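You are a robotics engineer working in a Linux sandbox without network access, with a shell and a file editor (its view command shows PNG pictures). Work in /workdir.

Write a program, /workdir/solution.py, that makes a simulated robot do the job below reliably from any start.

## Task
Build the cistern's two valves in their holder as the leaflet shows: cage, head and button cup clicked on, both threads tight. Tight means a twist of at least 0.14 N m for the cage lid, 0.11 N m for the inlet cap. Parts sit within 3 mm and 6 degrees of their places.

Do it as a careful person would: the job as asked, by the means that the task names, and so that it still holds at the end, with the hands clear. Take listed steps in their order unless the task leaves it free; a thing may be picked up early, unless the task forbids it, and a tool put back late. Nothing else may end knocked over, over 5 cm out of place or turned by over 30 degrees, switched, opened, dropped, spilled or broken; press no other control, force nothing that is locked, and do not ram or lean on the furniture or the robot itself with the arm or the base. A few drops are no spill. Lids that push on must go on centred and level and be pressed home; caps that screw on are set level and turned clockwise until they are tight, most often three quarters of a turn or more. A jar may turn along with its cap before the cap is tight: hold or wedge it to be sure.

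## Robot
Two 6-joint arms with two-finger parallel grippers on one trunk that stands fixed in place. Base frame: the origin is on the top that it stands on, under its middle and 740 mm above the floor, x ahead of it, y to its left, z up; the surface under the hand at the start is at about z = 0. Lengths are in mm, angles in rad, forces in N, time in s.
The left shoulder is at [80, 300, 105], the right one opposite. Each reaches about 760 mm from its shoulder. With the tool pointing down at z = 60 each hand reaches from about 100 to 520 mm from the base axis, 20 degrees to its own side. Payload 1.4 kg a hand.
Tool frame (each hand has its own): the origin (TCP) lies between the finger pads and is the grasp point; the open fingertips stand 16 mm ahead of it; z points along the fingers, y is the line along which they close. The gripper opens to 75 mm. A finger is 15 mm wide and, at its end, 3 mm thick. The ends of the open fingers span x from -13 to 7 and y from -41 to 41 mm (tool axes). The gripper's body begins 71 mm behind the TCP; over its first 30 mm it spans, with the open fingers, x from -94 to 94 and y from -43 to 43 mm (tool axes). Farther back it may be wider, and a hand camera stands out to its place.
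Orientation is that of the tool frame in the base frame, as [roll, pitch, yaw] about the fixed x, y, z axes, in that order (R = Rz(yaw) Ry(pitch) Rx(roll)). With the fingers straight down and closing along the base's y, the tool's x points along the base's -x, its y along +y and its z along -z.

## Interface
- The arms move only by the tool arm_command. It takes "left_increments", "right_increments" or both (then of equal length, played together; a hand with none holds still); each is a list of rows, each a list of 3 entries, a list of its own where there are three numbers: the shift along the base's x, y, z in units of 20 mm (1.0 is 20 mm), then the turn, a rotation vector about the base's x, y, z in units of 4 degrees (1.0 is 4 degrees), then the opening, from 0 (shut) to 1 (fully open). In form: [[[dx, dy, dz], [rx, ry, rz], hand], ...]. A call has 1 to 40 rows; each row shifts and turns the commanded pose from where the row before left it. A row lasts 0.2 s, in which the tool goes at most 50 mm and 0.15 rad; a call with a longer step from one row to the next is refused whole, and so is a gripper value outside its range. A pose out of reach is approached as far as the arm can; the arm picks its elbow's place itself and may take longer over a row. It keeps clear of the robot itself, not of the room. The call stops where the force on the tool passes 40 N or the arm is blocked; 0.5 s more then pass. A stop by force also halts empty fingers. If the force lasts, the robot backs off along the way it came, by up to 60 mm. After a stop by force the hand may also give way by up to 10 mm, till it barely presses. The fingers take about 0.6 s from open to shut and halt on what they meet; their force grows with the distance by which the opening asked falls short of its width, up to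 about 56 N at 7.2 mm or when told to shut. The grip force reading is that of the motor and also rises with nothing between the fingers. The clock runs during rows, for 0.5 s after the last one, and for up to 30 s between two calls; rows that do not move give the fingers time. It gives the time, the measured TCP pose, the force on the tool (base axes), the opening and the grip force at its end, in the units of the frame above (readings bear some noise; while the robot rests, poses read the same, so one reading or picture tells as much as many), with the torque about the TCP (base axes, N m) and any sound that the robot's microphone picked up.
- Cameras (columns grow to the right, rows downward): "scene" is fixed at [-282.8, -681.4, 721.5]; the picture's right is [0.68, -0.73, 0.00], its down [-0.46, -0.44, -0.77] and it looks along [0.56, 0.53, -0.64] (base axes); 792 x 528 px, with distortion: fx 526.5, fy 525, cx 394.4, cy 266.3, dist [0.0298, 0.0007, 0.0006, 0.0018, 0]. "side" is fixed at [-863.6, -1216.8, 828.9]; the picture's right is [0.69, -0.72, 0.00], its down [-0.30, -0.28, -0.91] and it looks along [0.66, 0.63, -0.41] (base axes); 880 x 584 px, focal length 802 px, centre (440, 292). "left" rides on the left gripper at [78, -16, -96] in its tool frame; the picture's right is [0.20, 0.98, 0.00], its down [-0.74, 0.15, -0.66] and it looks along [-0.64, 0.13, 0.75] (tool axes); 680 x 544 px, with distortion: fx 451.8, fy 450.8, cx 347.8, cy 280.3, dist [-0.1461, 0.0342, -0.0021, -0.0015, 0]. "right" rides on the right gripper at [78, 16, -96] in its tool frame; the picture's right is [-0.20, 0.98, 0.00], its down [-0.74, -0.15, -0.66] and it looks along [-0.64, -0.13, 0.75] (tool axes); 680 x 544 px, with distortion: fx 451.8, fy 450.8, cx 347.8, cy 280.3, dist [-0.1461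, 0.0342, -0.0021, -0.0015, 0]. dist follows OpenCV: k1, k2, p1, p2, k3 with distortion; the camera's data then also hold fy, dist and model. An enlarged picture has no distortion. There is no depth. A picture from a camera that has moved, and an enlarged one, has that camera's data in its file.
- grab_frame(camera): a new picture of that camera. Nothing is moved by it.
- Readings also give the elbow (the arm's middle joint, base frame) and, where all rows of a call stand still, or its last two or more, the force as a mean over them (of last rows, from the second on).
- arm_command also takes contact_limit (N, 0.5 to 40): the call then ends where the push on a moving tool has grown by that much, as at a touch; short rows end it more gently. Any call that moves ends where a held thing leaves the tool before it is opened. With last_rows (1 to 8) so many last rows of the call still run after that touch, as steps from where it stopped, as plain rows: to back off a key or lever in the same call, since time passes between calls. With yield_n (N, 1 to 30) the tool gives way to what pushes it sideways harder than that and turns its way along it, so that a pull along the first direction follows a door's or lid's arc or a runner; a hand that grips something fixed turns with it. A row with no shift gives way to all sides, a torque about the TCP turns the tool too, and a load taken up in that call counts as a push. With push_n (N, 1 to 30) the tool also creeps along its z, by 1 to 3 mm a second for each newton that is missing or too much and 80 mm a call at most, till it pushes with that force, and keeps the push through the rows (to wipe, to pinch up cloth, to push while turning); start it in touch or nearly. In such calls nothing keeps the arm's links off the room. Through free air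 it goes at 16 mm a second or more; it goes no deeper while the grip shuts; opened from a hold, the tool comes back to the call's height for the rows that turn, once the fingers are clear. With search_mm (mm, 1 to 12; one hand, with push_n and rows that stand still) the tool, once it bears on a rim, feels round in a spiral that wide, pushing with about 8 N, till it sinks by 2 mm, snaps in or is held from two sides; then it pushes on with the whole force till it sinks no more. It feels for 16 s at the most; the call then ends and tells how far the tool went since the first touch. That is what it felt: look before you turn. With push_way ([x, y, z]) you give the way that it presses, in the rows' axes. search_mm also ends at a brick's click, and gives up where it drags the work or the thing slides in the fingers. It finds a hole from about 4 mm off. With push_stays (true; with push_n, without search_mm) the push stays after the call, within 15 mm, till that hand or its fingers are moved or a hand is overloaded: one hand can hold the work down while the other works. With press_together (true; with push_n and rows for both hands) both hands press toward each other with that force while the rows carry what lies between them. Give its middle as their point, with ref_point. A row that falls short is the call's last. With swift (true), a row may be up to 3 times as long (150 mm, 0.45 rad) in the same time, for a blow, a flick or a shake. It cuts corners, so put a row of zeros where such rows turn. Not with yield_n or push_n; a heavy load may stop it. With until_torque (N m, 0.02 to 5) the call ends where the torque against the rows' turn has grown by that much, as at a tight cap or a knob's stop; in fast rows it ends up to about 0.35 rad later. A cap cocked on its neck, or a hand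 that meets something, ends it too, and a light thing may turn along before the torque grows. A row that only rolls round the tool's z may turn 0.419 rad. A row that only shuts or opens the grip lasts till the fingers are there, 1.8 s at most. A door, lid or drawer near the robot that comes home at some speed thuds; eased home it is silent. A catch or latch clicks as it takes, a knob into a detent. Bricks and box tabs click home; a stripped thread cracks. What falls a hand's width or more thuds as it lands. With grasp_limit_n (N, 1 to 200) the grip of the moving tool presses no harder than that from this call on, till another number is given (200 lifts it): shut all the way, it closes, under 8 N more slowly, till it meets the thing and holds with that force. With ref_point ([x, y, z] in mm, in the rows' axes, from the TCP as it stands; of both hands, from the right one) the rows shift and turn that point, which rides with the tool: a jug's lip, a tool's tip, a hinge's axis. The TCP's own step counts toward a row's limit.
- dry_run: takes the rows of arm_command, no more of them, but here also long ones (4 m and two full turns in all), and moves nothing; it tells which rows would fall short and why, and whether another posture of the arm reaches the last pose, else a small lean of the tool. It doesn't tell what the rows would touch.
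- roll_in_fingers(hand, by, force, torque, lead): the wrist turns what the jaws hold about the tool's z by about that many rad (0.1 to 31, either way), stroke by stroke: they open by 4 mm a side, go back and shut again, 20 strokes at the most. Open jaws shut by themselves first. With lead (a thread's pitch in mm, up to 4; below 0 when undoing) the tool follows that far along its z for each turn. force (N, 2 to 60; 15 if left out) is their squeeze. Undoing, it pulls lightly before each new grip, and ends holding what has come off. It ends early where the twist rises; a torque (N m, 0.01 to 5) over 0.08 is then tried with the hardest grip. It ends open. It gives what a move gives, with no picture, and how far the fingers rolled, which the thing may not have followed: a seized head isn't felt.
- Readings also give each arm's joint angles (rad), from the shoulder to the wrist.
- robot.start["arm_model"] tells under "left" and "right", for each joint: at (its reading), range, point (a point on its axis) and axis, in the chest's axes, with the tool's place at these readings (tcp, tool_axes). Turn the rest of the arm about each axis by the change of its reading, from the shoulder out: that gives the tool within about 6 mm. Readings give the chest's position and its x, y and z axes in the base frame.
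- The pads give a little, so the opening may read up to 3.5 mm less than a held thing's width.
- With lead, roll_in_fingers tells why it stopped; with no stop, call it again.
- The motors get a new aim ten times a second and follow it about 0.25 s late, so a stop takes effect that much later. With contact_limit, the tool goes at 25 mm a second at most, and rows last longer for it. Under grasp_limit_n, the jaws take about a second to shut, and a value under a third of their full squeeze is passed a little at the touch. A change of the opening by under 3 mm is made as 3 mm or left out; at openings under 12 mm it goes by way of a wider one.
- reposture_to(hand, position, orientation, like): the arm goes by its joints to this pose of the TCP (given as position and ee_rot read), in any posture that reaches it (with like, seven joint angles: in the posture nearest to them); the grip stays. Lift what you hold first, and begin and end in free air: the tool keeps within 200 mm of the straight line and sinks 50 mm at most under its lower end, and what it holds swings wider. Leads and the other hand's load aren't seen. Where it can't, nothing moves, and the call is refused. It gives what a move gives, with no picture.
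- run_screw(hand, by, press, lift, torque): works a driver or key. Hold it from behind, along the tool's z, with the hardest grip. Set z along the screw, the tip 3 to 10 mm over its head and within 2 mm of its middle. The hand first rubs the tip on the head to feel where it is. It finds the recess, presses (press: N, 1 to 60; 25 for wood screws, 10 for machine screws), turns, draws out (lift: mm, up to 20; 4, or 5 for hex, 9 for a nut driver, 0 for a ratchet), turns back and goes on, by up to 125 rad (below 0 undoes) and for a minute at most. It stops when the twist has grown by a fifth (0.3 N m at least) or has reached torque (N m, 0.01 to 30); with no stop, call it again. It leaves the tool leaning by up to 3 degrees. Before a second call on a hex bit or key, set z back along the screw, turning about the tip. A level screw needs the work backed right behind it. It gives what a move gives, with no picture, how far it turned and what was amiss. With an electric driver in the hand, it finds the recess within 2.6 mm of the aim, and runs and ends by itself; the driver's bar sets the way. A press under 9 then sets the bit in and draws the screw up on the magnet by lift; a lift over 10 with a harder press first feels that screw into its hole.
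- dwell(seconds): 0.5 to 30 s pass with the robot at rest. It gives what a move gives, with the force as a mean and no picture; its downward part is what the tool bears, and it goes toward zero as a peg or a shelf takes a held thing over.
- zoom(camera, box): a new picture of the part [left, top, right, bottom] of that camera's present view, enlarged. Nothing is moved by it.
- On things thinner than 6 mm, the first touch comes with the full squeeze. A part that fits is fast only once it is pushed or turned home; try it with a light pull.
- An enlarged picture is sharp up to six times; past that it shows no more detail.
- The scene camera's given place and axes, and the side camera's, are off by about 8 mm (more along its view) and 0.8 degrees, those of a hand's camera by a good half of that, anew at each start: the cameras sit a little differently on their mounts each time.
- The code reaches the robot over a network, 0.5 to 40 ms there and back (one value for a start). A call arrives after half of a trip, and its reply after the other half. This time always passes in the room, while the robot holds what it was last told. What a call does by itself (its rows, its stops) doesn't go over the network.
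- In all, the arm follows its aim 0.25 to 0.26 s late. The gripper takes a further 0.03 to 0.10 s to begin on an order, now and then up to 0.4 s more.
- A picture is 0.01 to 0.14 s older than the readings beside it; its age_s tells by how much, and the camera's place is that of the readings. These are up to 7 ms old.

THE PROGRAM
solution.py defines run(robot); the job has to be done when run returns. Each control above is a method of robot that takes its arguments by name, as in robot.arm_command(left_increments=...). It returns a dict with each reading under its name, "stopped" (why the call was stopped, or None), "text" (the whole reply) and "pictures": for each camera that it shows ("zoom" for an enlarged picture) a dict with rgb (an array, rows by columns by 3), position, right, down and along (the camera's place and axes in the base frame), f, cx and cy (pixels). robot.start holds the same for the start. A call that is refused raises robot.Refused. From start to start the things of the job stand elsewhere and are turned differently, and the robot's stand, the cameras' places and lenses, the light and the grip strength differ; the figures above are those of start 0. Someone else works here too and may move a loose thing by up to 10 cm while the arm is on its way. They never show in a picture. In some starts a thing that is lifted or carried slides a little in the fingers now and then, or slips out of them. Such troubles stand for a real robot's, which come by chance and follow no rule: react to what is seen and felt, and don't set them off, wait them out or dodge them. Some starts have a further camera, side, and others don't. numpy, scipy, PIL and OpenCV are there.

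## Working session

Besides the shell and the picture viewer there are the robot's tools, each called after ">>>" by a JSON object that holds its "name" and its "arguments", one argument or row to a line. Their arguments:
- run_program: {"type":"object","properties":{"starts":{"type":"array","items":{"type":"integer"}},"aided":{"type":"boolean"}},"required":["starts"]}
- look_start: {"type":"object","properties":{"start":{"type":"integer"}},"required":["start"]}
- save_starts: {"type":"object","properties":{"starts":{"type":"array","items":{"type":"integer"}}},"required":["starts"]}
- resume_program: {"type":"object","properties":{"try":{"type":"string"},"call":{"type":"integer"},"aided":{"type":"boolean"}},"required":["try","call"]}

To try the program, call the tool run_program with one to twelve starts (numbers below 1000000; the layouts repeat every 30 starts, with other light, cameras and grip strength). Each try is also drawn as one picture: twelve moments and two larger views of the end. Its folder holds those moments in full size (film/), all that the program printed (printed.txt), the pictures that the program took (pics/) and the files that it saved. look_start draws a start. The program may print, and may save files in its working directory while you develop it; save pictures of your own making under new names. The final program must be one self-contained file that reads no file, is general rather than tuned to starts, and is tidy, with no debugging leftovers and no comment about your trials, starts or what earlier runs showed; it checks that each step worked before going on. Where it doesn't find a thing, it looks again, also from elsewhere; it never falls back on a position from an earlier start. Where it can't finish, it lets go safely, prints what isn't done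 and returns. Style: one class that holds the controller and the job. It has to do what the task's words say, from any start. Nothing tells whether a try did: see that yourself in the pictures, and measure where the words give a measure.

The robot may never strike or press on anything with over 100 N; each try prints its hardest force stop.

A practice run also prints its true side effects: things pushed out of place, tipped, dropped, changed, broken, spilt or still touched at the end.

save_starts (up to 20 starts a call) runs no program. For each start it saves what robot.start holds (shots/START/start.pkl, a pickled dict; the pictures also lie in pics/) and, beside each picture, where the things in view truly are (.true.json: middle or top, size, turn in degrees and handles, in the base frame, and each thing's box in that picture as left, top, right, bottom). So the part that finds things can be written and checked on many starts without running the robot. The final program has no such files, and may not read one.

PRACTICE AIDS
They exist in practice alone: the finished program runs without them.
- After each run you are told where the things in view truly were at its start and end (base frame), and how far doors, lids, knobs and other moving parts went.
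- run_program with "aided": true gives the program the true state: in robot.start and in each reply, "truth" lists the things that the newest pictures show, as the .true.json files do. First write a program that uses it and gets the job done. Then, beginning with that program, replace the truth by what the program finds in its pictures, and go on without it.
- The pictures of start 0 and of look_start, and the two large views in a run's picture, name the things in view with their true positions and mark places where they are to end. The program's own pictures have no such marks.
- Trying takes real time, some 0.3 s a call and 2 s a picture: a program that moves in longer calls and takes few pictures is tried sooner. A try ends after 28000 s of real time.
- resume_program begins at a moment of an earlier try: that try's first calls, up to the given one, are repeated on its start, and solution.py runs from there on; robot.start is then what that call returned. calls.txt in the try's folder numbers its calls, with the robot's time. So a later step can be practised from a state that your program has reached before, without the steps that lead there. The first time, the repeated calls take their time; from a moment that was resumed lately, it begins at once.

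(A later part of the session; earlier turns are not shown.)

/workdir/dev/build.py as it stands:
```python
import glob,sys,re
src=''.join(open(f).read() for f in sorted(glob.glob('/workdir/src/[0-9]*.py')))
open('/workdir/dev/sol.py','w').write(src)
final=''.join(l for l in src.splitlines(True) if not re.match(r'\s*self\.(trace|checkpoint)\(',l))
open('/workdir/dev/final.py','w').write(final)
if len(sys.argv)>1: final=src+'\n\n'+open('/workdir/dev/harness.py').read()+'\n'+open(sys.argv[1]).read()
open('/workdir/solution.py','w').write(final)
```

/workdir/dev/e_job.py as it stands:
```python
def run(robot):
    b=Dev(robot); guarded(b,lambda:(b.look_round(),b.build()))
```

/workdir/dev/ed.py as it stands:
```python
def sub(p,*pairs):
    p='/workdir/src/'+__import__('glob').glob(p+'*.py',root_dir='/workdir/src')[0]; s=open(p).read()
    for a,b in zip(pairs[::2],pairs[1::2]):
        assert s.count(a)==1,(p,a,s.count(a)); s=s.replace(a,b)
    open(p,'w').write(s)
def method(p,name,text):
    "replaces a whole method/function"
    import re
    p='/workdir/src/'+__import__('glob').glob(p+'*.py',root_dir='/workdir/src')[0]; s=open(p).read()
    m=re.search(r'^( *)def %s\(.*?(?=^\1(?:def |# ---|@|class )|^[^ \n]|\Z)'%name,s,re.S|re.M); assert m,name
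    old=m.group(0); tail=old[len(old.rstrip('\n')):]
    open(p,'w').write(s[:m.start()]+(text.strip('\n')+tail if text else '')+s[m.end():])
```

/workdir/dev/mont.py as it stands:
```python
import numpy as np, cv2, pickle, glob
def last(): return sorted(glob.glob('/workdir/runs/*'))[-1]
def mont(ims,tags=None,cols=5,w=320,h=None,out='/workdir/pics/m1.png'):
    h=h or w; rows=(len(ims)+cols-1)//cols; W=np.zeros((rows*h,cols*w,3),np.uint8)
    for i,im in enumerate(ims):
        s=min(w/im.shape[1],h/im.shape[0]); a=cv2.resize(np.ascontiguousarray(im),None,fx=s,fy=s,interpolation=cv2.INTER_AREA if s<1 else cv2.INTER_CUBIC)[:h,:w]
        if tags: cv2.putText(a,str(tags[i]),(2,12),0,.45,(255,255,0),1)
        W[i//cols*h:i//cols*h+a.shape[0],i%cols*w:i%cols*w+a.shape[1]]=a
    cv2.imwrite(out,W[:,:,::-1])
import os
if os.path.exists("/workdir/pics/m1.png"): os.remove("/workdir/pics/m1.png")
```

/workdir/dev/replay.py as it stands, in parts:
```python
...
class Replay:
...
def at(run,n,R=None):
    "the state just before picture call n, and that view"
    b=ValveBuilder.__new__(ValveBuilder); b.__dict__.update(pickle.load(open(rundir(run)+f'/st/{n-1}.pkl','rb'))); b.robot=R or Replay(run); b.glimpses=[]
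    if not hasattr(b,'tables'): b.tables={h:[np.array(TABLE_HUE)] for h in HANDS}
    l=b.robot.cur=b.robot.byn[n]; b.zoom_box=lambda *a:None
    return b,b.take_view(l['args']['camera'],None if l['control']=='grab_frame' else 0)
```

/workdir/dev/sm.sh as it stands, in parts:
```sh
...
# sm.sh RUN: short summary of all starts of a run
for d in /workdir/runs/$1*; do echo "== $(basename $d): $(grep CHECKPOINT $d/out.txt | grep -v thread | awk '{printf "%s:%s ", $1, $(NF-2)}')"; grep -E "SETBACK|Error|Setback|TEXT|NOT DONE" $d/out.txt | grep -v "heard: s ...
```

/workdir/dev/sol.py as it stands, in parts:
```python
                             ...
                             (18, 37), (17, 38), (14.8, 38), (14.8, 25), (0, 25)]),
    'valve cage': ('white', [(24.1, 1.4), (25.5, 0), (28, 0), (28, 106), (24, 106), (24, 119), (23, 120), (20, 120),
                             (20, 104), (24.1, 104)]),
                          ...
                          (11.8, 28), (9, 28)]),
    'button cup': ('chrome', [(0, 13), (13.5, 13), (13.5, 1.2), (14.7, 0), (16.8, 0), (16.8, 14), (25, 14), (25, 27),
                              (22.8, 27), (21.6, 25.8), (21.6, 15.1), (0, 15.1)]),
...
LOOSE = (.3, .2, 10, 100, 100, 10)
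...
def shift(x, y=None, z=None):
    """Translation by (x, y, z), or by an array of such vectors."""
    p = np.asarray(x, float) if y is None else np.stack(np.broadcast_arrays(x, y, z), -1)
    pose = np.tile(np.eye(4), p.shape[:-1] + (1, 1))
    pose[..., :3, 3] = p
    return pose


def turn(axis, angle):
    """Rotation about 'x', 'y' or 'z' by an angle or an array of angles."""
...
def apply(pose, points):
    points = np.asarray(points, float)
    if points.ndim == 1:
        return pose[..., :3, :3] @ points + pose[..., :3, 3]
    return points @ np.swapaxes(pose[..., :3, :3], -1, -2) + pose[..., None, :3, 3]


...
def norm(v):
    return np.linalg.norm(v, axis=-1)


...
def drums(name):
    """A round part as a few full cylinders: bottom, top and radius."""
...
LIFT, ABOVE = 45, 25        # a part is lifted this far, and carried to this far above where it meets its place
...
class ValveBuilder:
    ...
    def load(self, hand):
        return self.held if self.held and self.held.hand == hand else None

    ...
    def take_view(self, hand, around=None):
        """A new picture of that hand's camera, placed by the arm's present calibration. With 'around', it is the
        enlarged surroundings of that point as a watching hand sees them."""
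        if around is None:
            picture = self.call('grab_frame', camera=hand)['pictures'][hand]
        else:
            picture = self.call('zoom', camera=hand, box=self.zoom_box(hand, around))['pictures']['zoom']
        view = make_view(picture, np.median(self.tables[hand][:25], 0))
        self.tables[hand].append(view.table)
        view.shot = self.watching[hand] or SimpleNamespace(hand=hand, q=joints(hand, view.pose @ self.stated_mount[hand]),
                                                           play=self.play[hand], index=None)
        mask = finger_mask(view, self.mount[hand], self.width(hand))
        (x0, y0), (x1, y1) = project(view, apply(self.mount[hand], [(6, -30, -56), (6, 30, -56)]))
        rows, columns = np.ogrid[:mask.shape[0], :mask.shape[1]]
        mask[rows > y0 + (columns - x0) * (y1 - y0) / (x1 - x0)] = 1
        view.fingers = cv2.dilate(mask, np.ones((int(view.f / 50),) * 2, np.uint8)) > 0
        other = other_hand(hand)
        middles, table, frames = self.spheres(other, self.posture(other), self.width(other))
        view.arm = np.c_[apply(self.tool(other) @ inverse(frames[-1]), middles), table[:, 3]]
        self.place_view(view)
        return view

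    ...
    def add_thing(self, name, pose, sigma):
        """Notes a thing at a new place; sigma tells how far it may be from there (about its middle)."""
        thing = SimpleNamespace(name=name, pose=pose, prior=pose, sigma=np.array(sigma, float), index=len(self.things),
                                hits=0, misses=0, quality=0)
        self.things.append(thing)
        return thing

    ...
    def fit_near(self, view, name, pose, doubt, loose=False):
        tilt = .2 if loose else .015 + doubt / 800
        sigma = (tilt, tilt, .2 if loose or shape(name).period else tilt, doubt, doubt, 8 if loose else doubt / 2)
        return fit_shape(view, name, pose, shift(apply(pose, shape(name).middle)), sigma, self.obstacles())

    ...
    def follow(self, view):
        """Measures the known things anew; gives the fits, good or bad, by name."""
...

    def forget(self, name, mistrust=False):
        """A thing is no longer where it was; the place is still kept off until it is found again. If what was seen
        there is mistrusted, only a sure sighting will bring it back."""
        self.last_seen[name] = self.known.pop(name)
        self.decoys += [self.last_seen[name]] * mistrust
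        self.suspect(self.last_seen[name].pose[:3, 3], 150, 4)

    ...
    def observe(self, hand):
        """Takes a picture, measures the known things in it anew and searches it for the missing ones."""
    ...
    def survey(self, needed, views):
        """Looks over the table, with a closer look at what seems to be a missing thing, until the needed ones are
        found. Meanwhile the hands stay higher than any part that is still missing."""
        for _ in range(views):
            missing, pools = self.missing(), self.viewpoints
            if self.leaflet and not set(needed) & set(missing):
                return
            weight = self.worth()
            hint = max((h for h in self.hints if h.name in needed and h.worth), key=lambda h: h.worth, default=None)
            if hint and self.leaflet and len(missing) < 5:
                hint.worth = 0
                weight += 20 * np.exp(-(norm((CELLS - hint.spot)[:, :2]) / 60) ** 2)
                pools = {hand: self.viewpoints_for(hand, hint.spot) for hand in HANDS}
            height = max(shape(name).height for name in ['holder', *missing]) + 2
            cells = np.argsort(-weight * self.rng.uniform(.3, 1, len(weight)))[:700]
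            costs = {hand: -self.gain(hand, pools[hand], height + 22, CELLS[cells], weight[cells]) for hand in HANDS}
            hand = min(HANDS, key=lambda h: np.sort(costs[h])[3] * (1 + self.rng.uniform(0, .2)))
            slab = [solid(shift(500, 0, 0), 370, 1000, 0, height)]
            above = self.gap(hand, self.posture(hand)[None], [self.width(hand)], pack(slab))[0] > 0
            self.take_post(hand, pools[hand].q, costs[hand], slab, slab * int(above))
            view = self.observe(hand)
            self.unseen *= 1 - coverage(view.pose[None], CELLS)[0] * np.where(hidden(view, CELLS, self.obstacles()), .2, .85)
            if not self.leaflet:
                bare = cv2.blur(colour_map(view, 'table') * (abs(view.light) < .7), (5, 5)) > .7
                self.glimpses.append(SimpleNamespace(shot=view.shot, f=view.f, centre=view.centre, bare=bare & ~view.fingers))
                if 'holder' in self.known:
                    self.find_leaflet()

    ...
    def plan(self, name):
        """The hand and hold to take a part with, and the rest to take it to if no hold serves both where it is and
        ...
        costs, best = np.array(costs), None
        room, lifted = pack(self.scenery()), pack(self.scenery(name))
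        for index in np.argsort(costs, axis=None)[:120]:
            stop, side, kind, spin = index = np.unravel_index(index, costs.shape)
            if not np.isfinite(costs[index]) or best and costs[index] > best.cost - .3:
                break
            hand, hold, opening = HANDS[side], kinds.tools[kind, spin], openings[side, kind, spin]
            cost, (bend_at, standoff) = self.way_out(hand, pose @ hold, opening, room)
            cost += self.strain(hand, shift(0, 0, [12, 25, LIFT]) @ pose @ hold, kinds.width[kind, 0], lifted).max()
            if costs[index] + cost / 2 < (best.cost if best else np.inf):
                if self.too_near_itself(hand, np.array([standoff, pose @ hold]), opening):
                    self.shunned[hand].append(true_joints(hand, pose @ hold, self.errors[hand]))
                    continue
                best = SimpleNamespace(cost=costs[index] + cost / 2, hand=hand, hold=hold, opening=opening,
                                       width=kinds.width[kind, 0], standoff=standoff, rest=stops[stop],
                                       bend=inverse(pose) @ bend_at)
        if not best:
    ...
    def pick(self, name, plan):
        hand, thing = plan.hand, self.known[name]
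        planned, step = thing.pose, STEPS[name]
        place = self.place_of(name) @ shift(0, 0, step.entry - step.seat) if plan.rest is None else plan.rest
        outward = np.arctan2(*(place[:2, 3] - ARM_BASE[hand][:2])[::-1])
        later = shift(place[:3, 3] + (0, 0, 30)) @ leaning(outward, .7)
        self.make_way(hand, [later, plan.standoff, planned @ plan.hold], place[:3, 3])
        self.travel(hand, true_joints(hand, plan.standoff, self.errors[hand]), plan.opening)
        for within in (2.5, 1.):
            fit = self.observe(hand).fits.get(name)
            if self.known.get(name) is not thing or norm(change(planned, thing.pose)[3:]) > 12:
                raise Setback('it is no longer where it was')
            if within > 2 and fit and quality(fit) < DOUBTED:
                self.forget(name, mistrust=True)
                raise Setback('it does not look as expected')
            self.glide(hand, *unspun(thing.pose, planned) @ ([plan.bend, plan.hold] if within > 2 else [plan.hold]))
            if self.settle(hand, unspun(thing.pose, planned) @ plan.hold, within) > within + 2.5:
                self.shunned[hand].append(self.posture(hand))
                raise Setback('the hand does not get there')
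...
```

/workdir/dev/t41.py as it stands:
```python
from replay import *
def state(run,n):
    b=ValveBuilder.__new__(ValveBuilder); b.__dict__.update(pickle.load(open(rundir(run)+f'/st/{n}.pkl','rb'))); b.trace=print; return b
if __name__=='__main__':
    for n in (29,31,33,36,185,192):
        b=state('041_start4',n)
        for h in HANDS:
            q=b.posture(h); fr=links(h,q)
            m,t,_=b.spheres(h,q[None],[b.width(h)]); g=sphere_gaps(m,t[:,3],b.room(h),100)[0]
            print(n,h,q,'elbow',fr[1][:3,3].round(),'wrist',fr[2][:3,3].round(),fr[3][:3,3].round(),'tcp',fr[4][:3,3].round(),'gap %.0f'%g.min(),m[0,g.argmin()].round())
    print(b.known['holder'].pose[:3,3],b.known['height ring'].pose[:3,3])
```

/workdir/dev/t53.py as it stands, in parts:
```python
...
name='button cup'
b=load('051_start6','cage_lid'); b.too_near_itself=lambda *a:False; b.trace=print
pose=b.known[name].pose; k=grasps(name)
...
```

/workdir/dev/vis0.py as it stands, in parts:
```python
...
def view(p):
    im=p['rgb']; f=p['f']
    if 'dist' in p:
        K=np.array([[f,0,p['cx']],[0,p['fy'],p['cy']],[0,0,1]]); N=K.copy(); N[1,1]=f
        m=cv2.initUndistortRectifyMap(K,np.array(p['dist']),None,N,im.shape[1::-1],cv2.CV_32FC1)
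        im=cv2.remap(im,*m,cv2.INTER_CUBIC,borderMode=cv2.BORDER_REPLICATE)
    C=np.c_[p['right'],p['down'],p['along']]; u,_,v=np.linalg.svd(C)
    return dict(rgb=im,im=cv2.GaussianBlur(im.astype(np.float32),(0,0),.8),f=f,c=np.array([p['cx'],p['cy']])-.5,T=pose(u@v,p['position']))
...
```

```bash
cd /workdir/dev; export OMP_NUM_THREADS=1; python - <<'EOF'
from ed import *
sub('6',"shift(0, 0, [12, 25, LIFT]) @ pose @ hold","shift(0, 0, [10, 20, 30]) @ pose @ hold")
sub('5',"    def forget(self, name, mistrust=False):",'''    def tell_ends(self, view, fit):
        """From afar the ends of the lying cage look alike; this turns it round if a close view speaks for that."""
        pose = self.known[fit.name].pose
        turned = [self.fit_near(view, fit.name, pose @ shift(0, 0, top) @ turn('y', np.pi), 6)
                  for _, top, _ in drums(fit.name)]
        best = max(filter(None, [fit, *turned]), key=lambda f: f.support)
        if best.support > fit.support + .04 * len(fit.uv):
            self.known[fit.name] = self.add_thing(fit.name, best.pose, LOOSE)

    def forget(self, name, mistrust=False):''')
sub('7',"""            fit = self.observe(hand).fits.get(name)
            if self.known.get(name) is not thing""","""            view = self.observe(hand)
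            fit = view.fits.get(name)
            if within > 2 and fit and name == 'valve cage' and name in self.known and abs(planned[2, 2]) < .5:
                self.tell_ends(view, fit)
            if self.known.get(name) is not thing""")
EOF
python build.py e_job.py; cat > t55.py <<'EOF'
from t41 import *
name='valve cage'
print(drums(name))
def one(run):
    R=Replay(run); out=[]
    L=open(R.dir+'/out.txt').readlines()
    for start in [int(l.split()[0]) for l in L if 'plan valve cage' in l]:
      stop=min([int(l.split()[0]) for l in L if ('gripped' in l or 'SETBACK' in l) and int(l.split()[0])>start] or [0])
      for l in R.shots:
        n=l['n']
        if not start<n<=stop or l['control']!='grab_frame' or not os.path.exists(f'{R.dir}/st/{n-1}.pkl'): continue
        b,v=at(run,n,R); t=b.known.get(name)
        if not t or abs(t.pose[2,2])>.5: continue
        f=b.follow(v).get(name)
        if not f or norm(apply(f.relative,(0,0,60)))>260: continue
        t=b.known[name]
        gs=[b.fit_near(v,name,t.pose@shift(0,0,z)@turn('y',np.pi),6) for _,z,_ in drums(name)]
        out.append('%d:'%n+','.join('%+d'%(100*(g.support-f.support)/len(f.uv)) for g in gs if g))
    return run+' '+' '.join(out)
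for d in sorted(glob.glob('/workdir/runs/051*')+glob.glob('/workdir/runs/049*')+glob.glob('/workdir/runs/048*')):
    try: print(one(os.path.basename(d)),flush=True)
    except Exception as e: print(d,repr(e))
b=load('051_start6','cage_lid'); b.too_near_itself=lambda *a:False; b.trace=print
p=b.plan('button cup'); print(p.cost,p.hand,p.rest)
EOF
time timeout 550 python t55.py 2>&1 | cut -c1-260
```

```text
[[np.float64(0.0), np.float64(106.0), np.float64(28.0)], [np.float64(106.0), np.float64(120.0), np.float64(24.0)]]
048_start20 523:-13,-22 525:-12,-32
048_start21 458:-13,-26 460:-14,-32
048_start22 626:-10,-21 628:-18,-16
048_start23 514:-12,-25 516:-7,-28
048_start25 407:-17,-19 409:-21,-19
048_start5 478:-15,-43 480:-9,-38
048_start6 
048_start9 447:-4,-9 449:-16,-13
049_start1 469:-11,-27 472:-10,-29
049_start10 
049_start11 
049_start12 477:-15,-19 479:-21,-15
049_start13 
049_start14 385:-14,-41 387:-5,-26
049_start15 
049_start16 390:+0,+6 396:-11,-25 398:-13,-12
049_start17 
049_start18 493:+10,+7 502:-8,-30 504:-3,-34
049_start6 
049_start8 441:-18,-21 443:-23,-22
051_start11 500:-11,-19 502:-16,-16
051_start14 417:-16,-38 419:-6,-27
051_start15 457:-15,-28 459:-7,-38 481:-13,-26 483:-12,-31
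051_start17 527:-14,-27 529:-7,-25
051_start18 483:+11,-7 485:+9,-10 487:+5,-9 685:-11,-19 687:-8,-28
051_start19 490:-13,-27 492:-12,-30
051_start24 533:-4,-15 536:-6,-25
051_start26 402:-12,-23 404:-12,-25
051_start27 456:-13,-25 458:-8,-35
051_start28 479:-11,-37 482:-11,-41 507:-10,-25 509:-3,-18
051_start29 395:+2,+5 397:-9,-22 399:-14,-7
051_start6 533:-30,-32 535:-19,-18 566:-4,-16 570:+6,+4 591:-14,-27 593:-8,-39
3.208111372346475 left None
real	0m25.507s
user	0m24.573s
sys	0m0.788s
```

```bash
cd /workdir/dev; export OMP_NUM_THREADS=1; python - <<'EOF'
from mont import *
import glob
fs=[glob.glob(f'/workdir/runs/{r}/v/{n:04d}*.jpg')[0] for r,n in (('049_start16',390),('049_start18',493),('051_start29',395),('051_start6',570),('049_start16',396),('049_start18',502),('051_start29',397),('051_start6',566))]
mont([cv2.imread(f)[:480,:,::-1] for f in fs],[f.split('/')[-3]+f.split('/')[-1][:-4] for f in fs],4,400,282)
EOF
for a in "049_start16 385 398" "049_start18 485 504" "051_start29 390 399" "051_start6 560 575"; do set -- $a; awk -v a=$2 -v b=$3 '$1>=a && $1<=b' ../runs/$1/out.txt | cut -c1-140; echo; done
```

```text
388 check 0.84 0.79
388   off deg[-0.8  0.4  0. ] mm[-0.2 -0.2  0.4]
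388 CHECKPOINT inlet head t448 c71
388 plan valve cage cost 4.0 left h60 t-60 open 75 rest None
390 forget valve cage True
390 SETBACK valve cage it does not look as expected
394 plan valve cage cost 3.8 left h76 t-75 open 75 rest None

488 check 0.81 0.87
488   off deg[-0.2 -0.3 -0. ] mm[-0.5  0.   1.2]
488 CHECKPOINT inlet head t550 c84
488 plan valve cage cost 1.9 left h69 t55 open 75 rest None
493 forget valve cage True
493 SETBACK valve cage it does not look as expected
497 plan valve cage cost 3.4 left h72 t90 open 75 rest None

390 check 0.87 0.80
390   off deg[ 0.6 -1.1  0. ] mm[ 2.1 -1.   0.2]
390 CHECKPOINT inlet head t499 c73
390 plan valve cage cost 4.2 left h60 t-60 open 75 rest None
395 SETBACK valve cage it is no longer where it was
395 plan valve cage cost 4.2 left h76 t-75 open 75 rest None

561 plan valve cage cost 9.6 left h77 t135 open 75 rest (array([250., 280.]), array([-0., -1.,  0.]))
573 gripped 54.50 56.00 41.10
575  held l 0.55 dg 0.4d 0.9 
```

View /workdir/pics/m1.png

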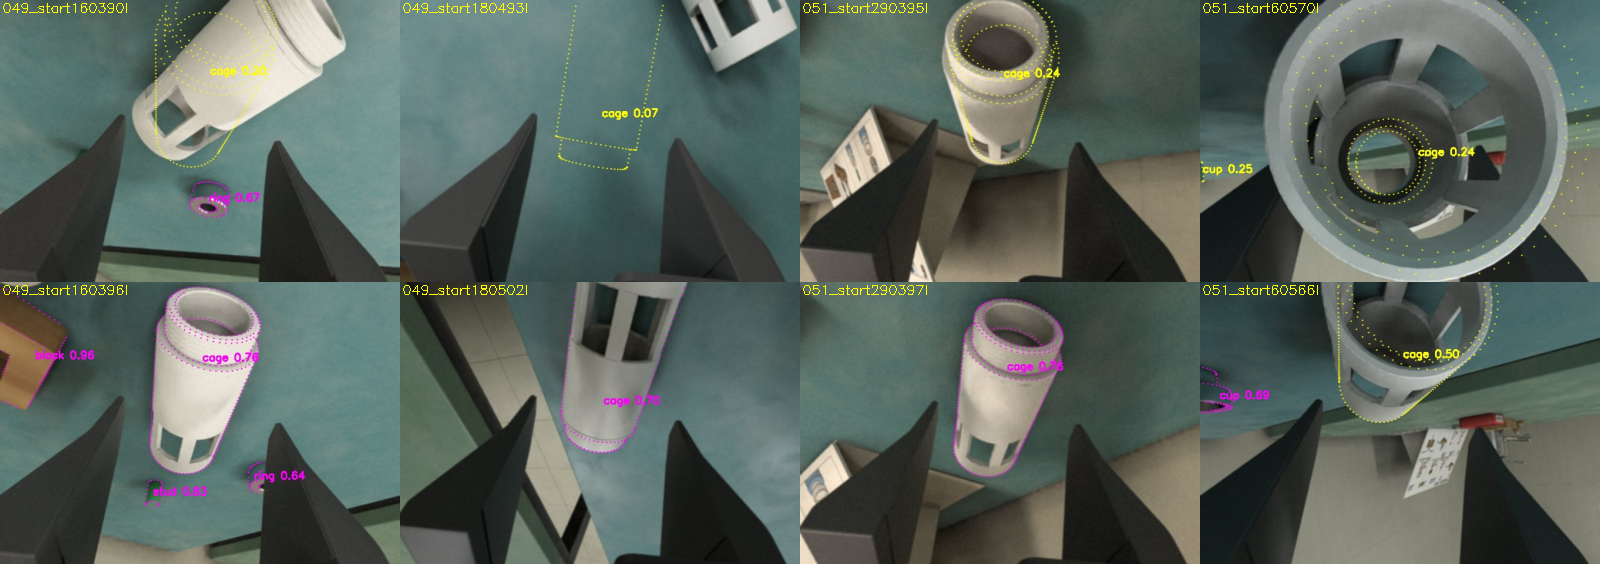

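```bash
cd /workdir/dev; export OMP_NUM_THREADS=1; python - <<'EOF'
from ed import *
sub('5',"if best.support > fit.support + .04 * len(fit.uv):","if best.rim > .7 and best.support > fit.support + .04 * len(fit.uv):")
EOF
python build.py e_job.py; cat >> t55.py <<'EOF'
EOF
python - <<'EOF'
from t41 import *
name='valve cage'
b,v=at('051_start18',483); f=b.follow(v)[name]; print(b.known[name].pose[:3,2]); b.tell_ends(v,f); print(b.known[name].pose[:3,2:].T)
b.too_near_itself=lambda *a:False; b.trace=print; p=b.plan(name); print(p.cost,p.hand,p.rest)
EOF
```

```text
[ 0.51 -0.86 -0.01]
[[ -0.51   0.86   0.01]
 [417.42 525.69  28.33]]
1.8366027337106563 left None
```

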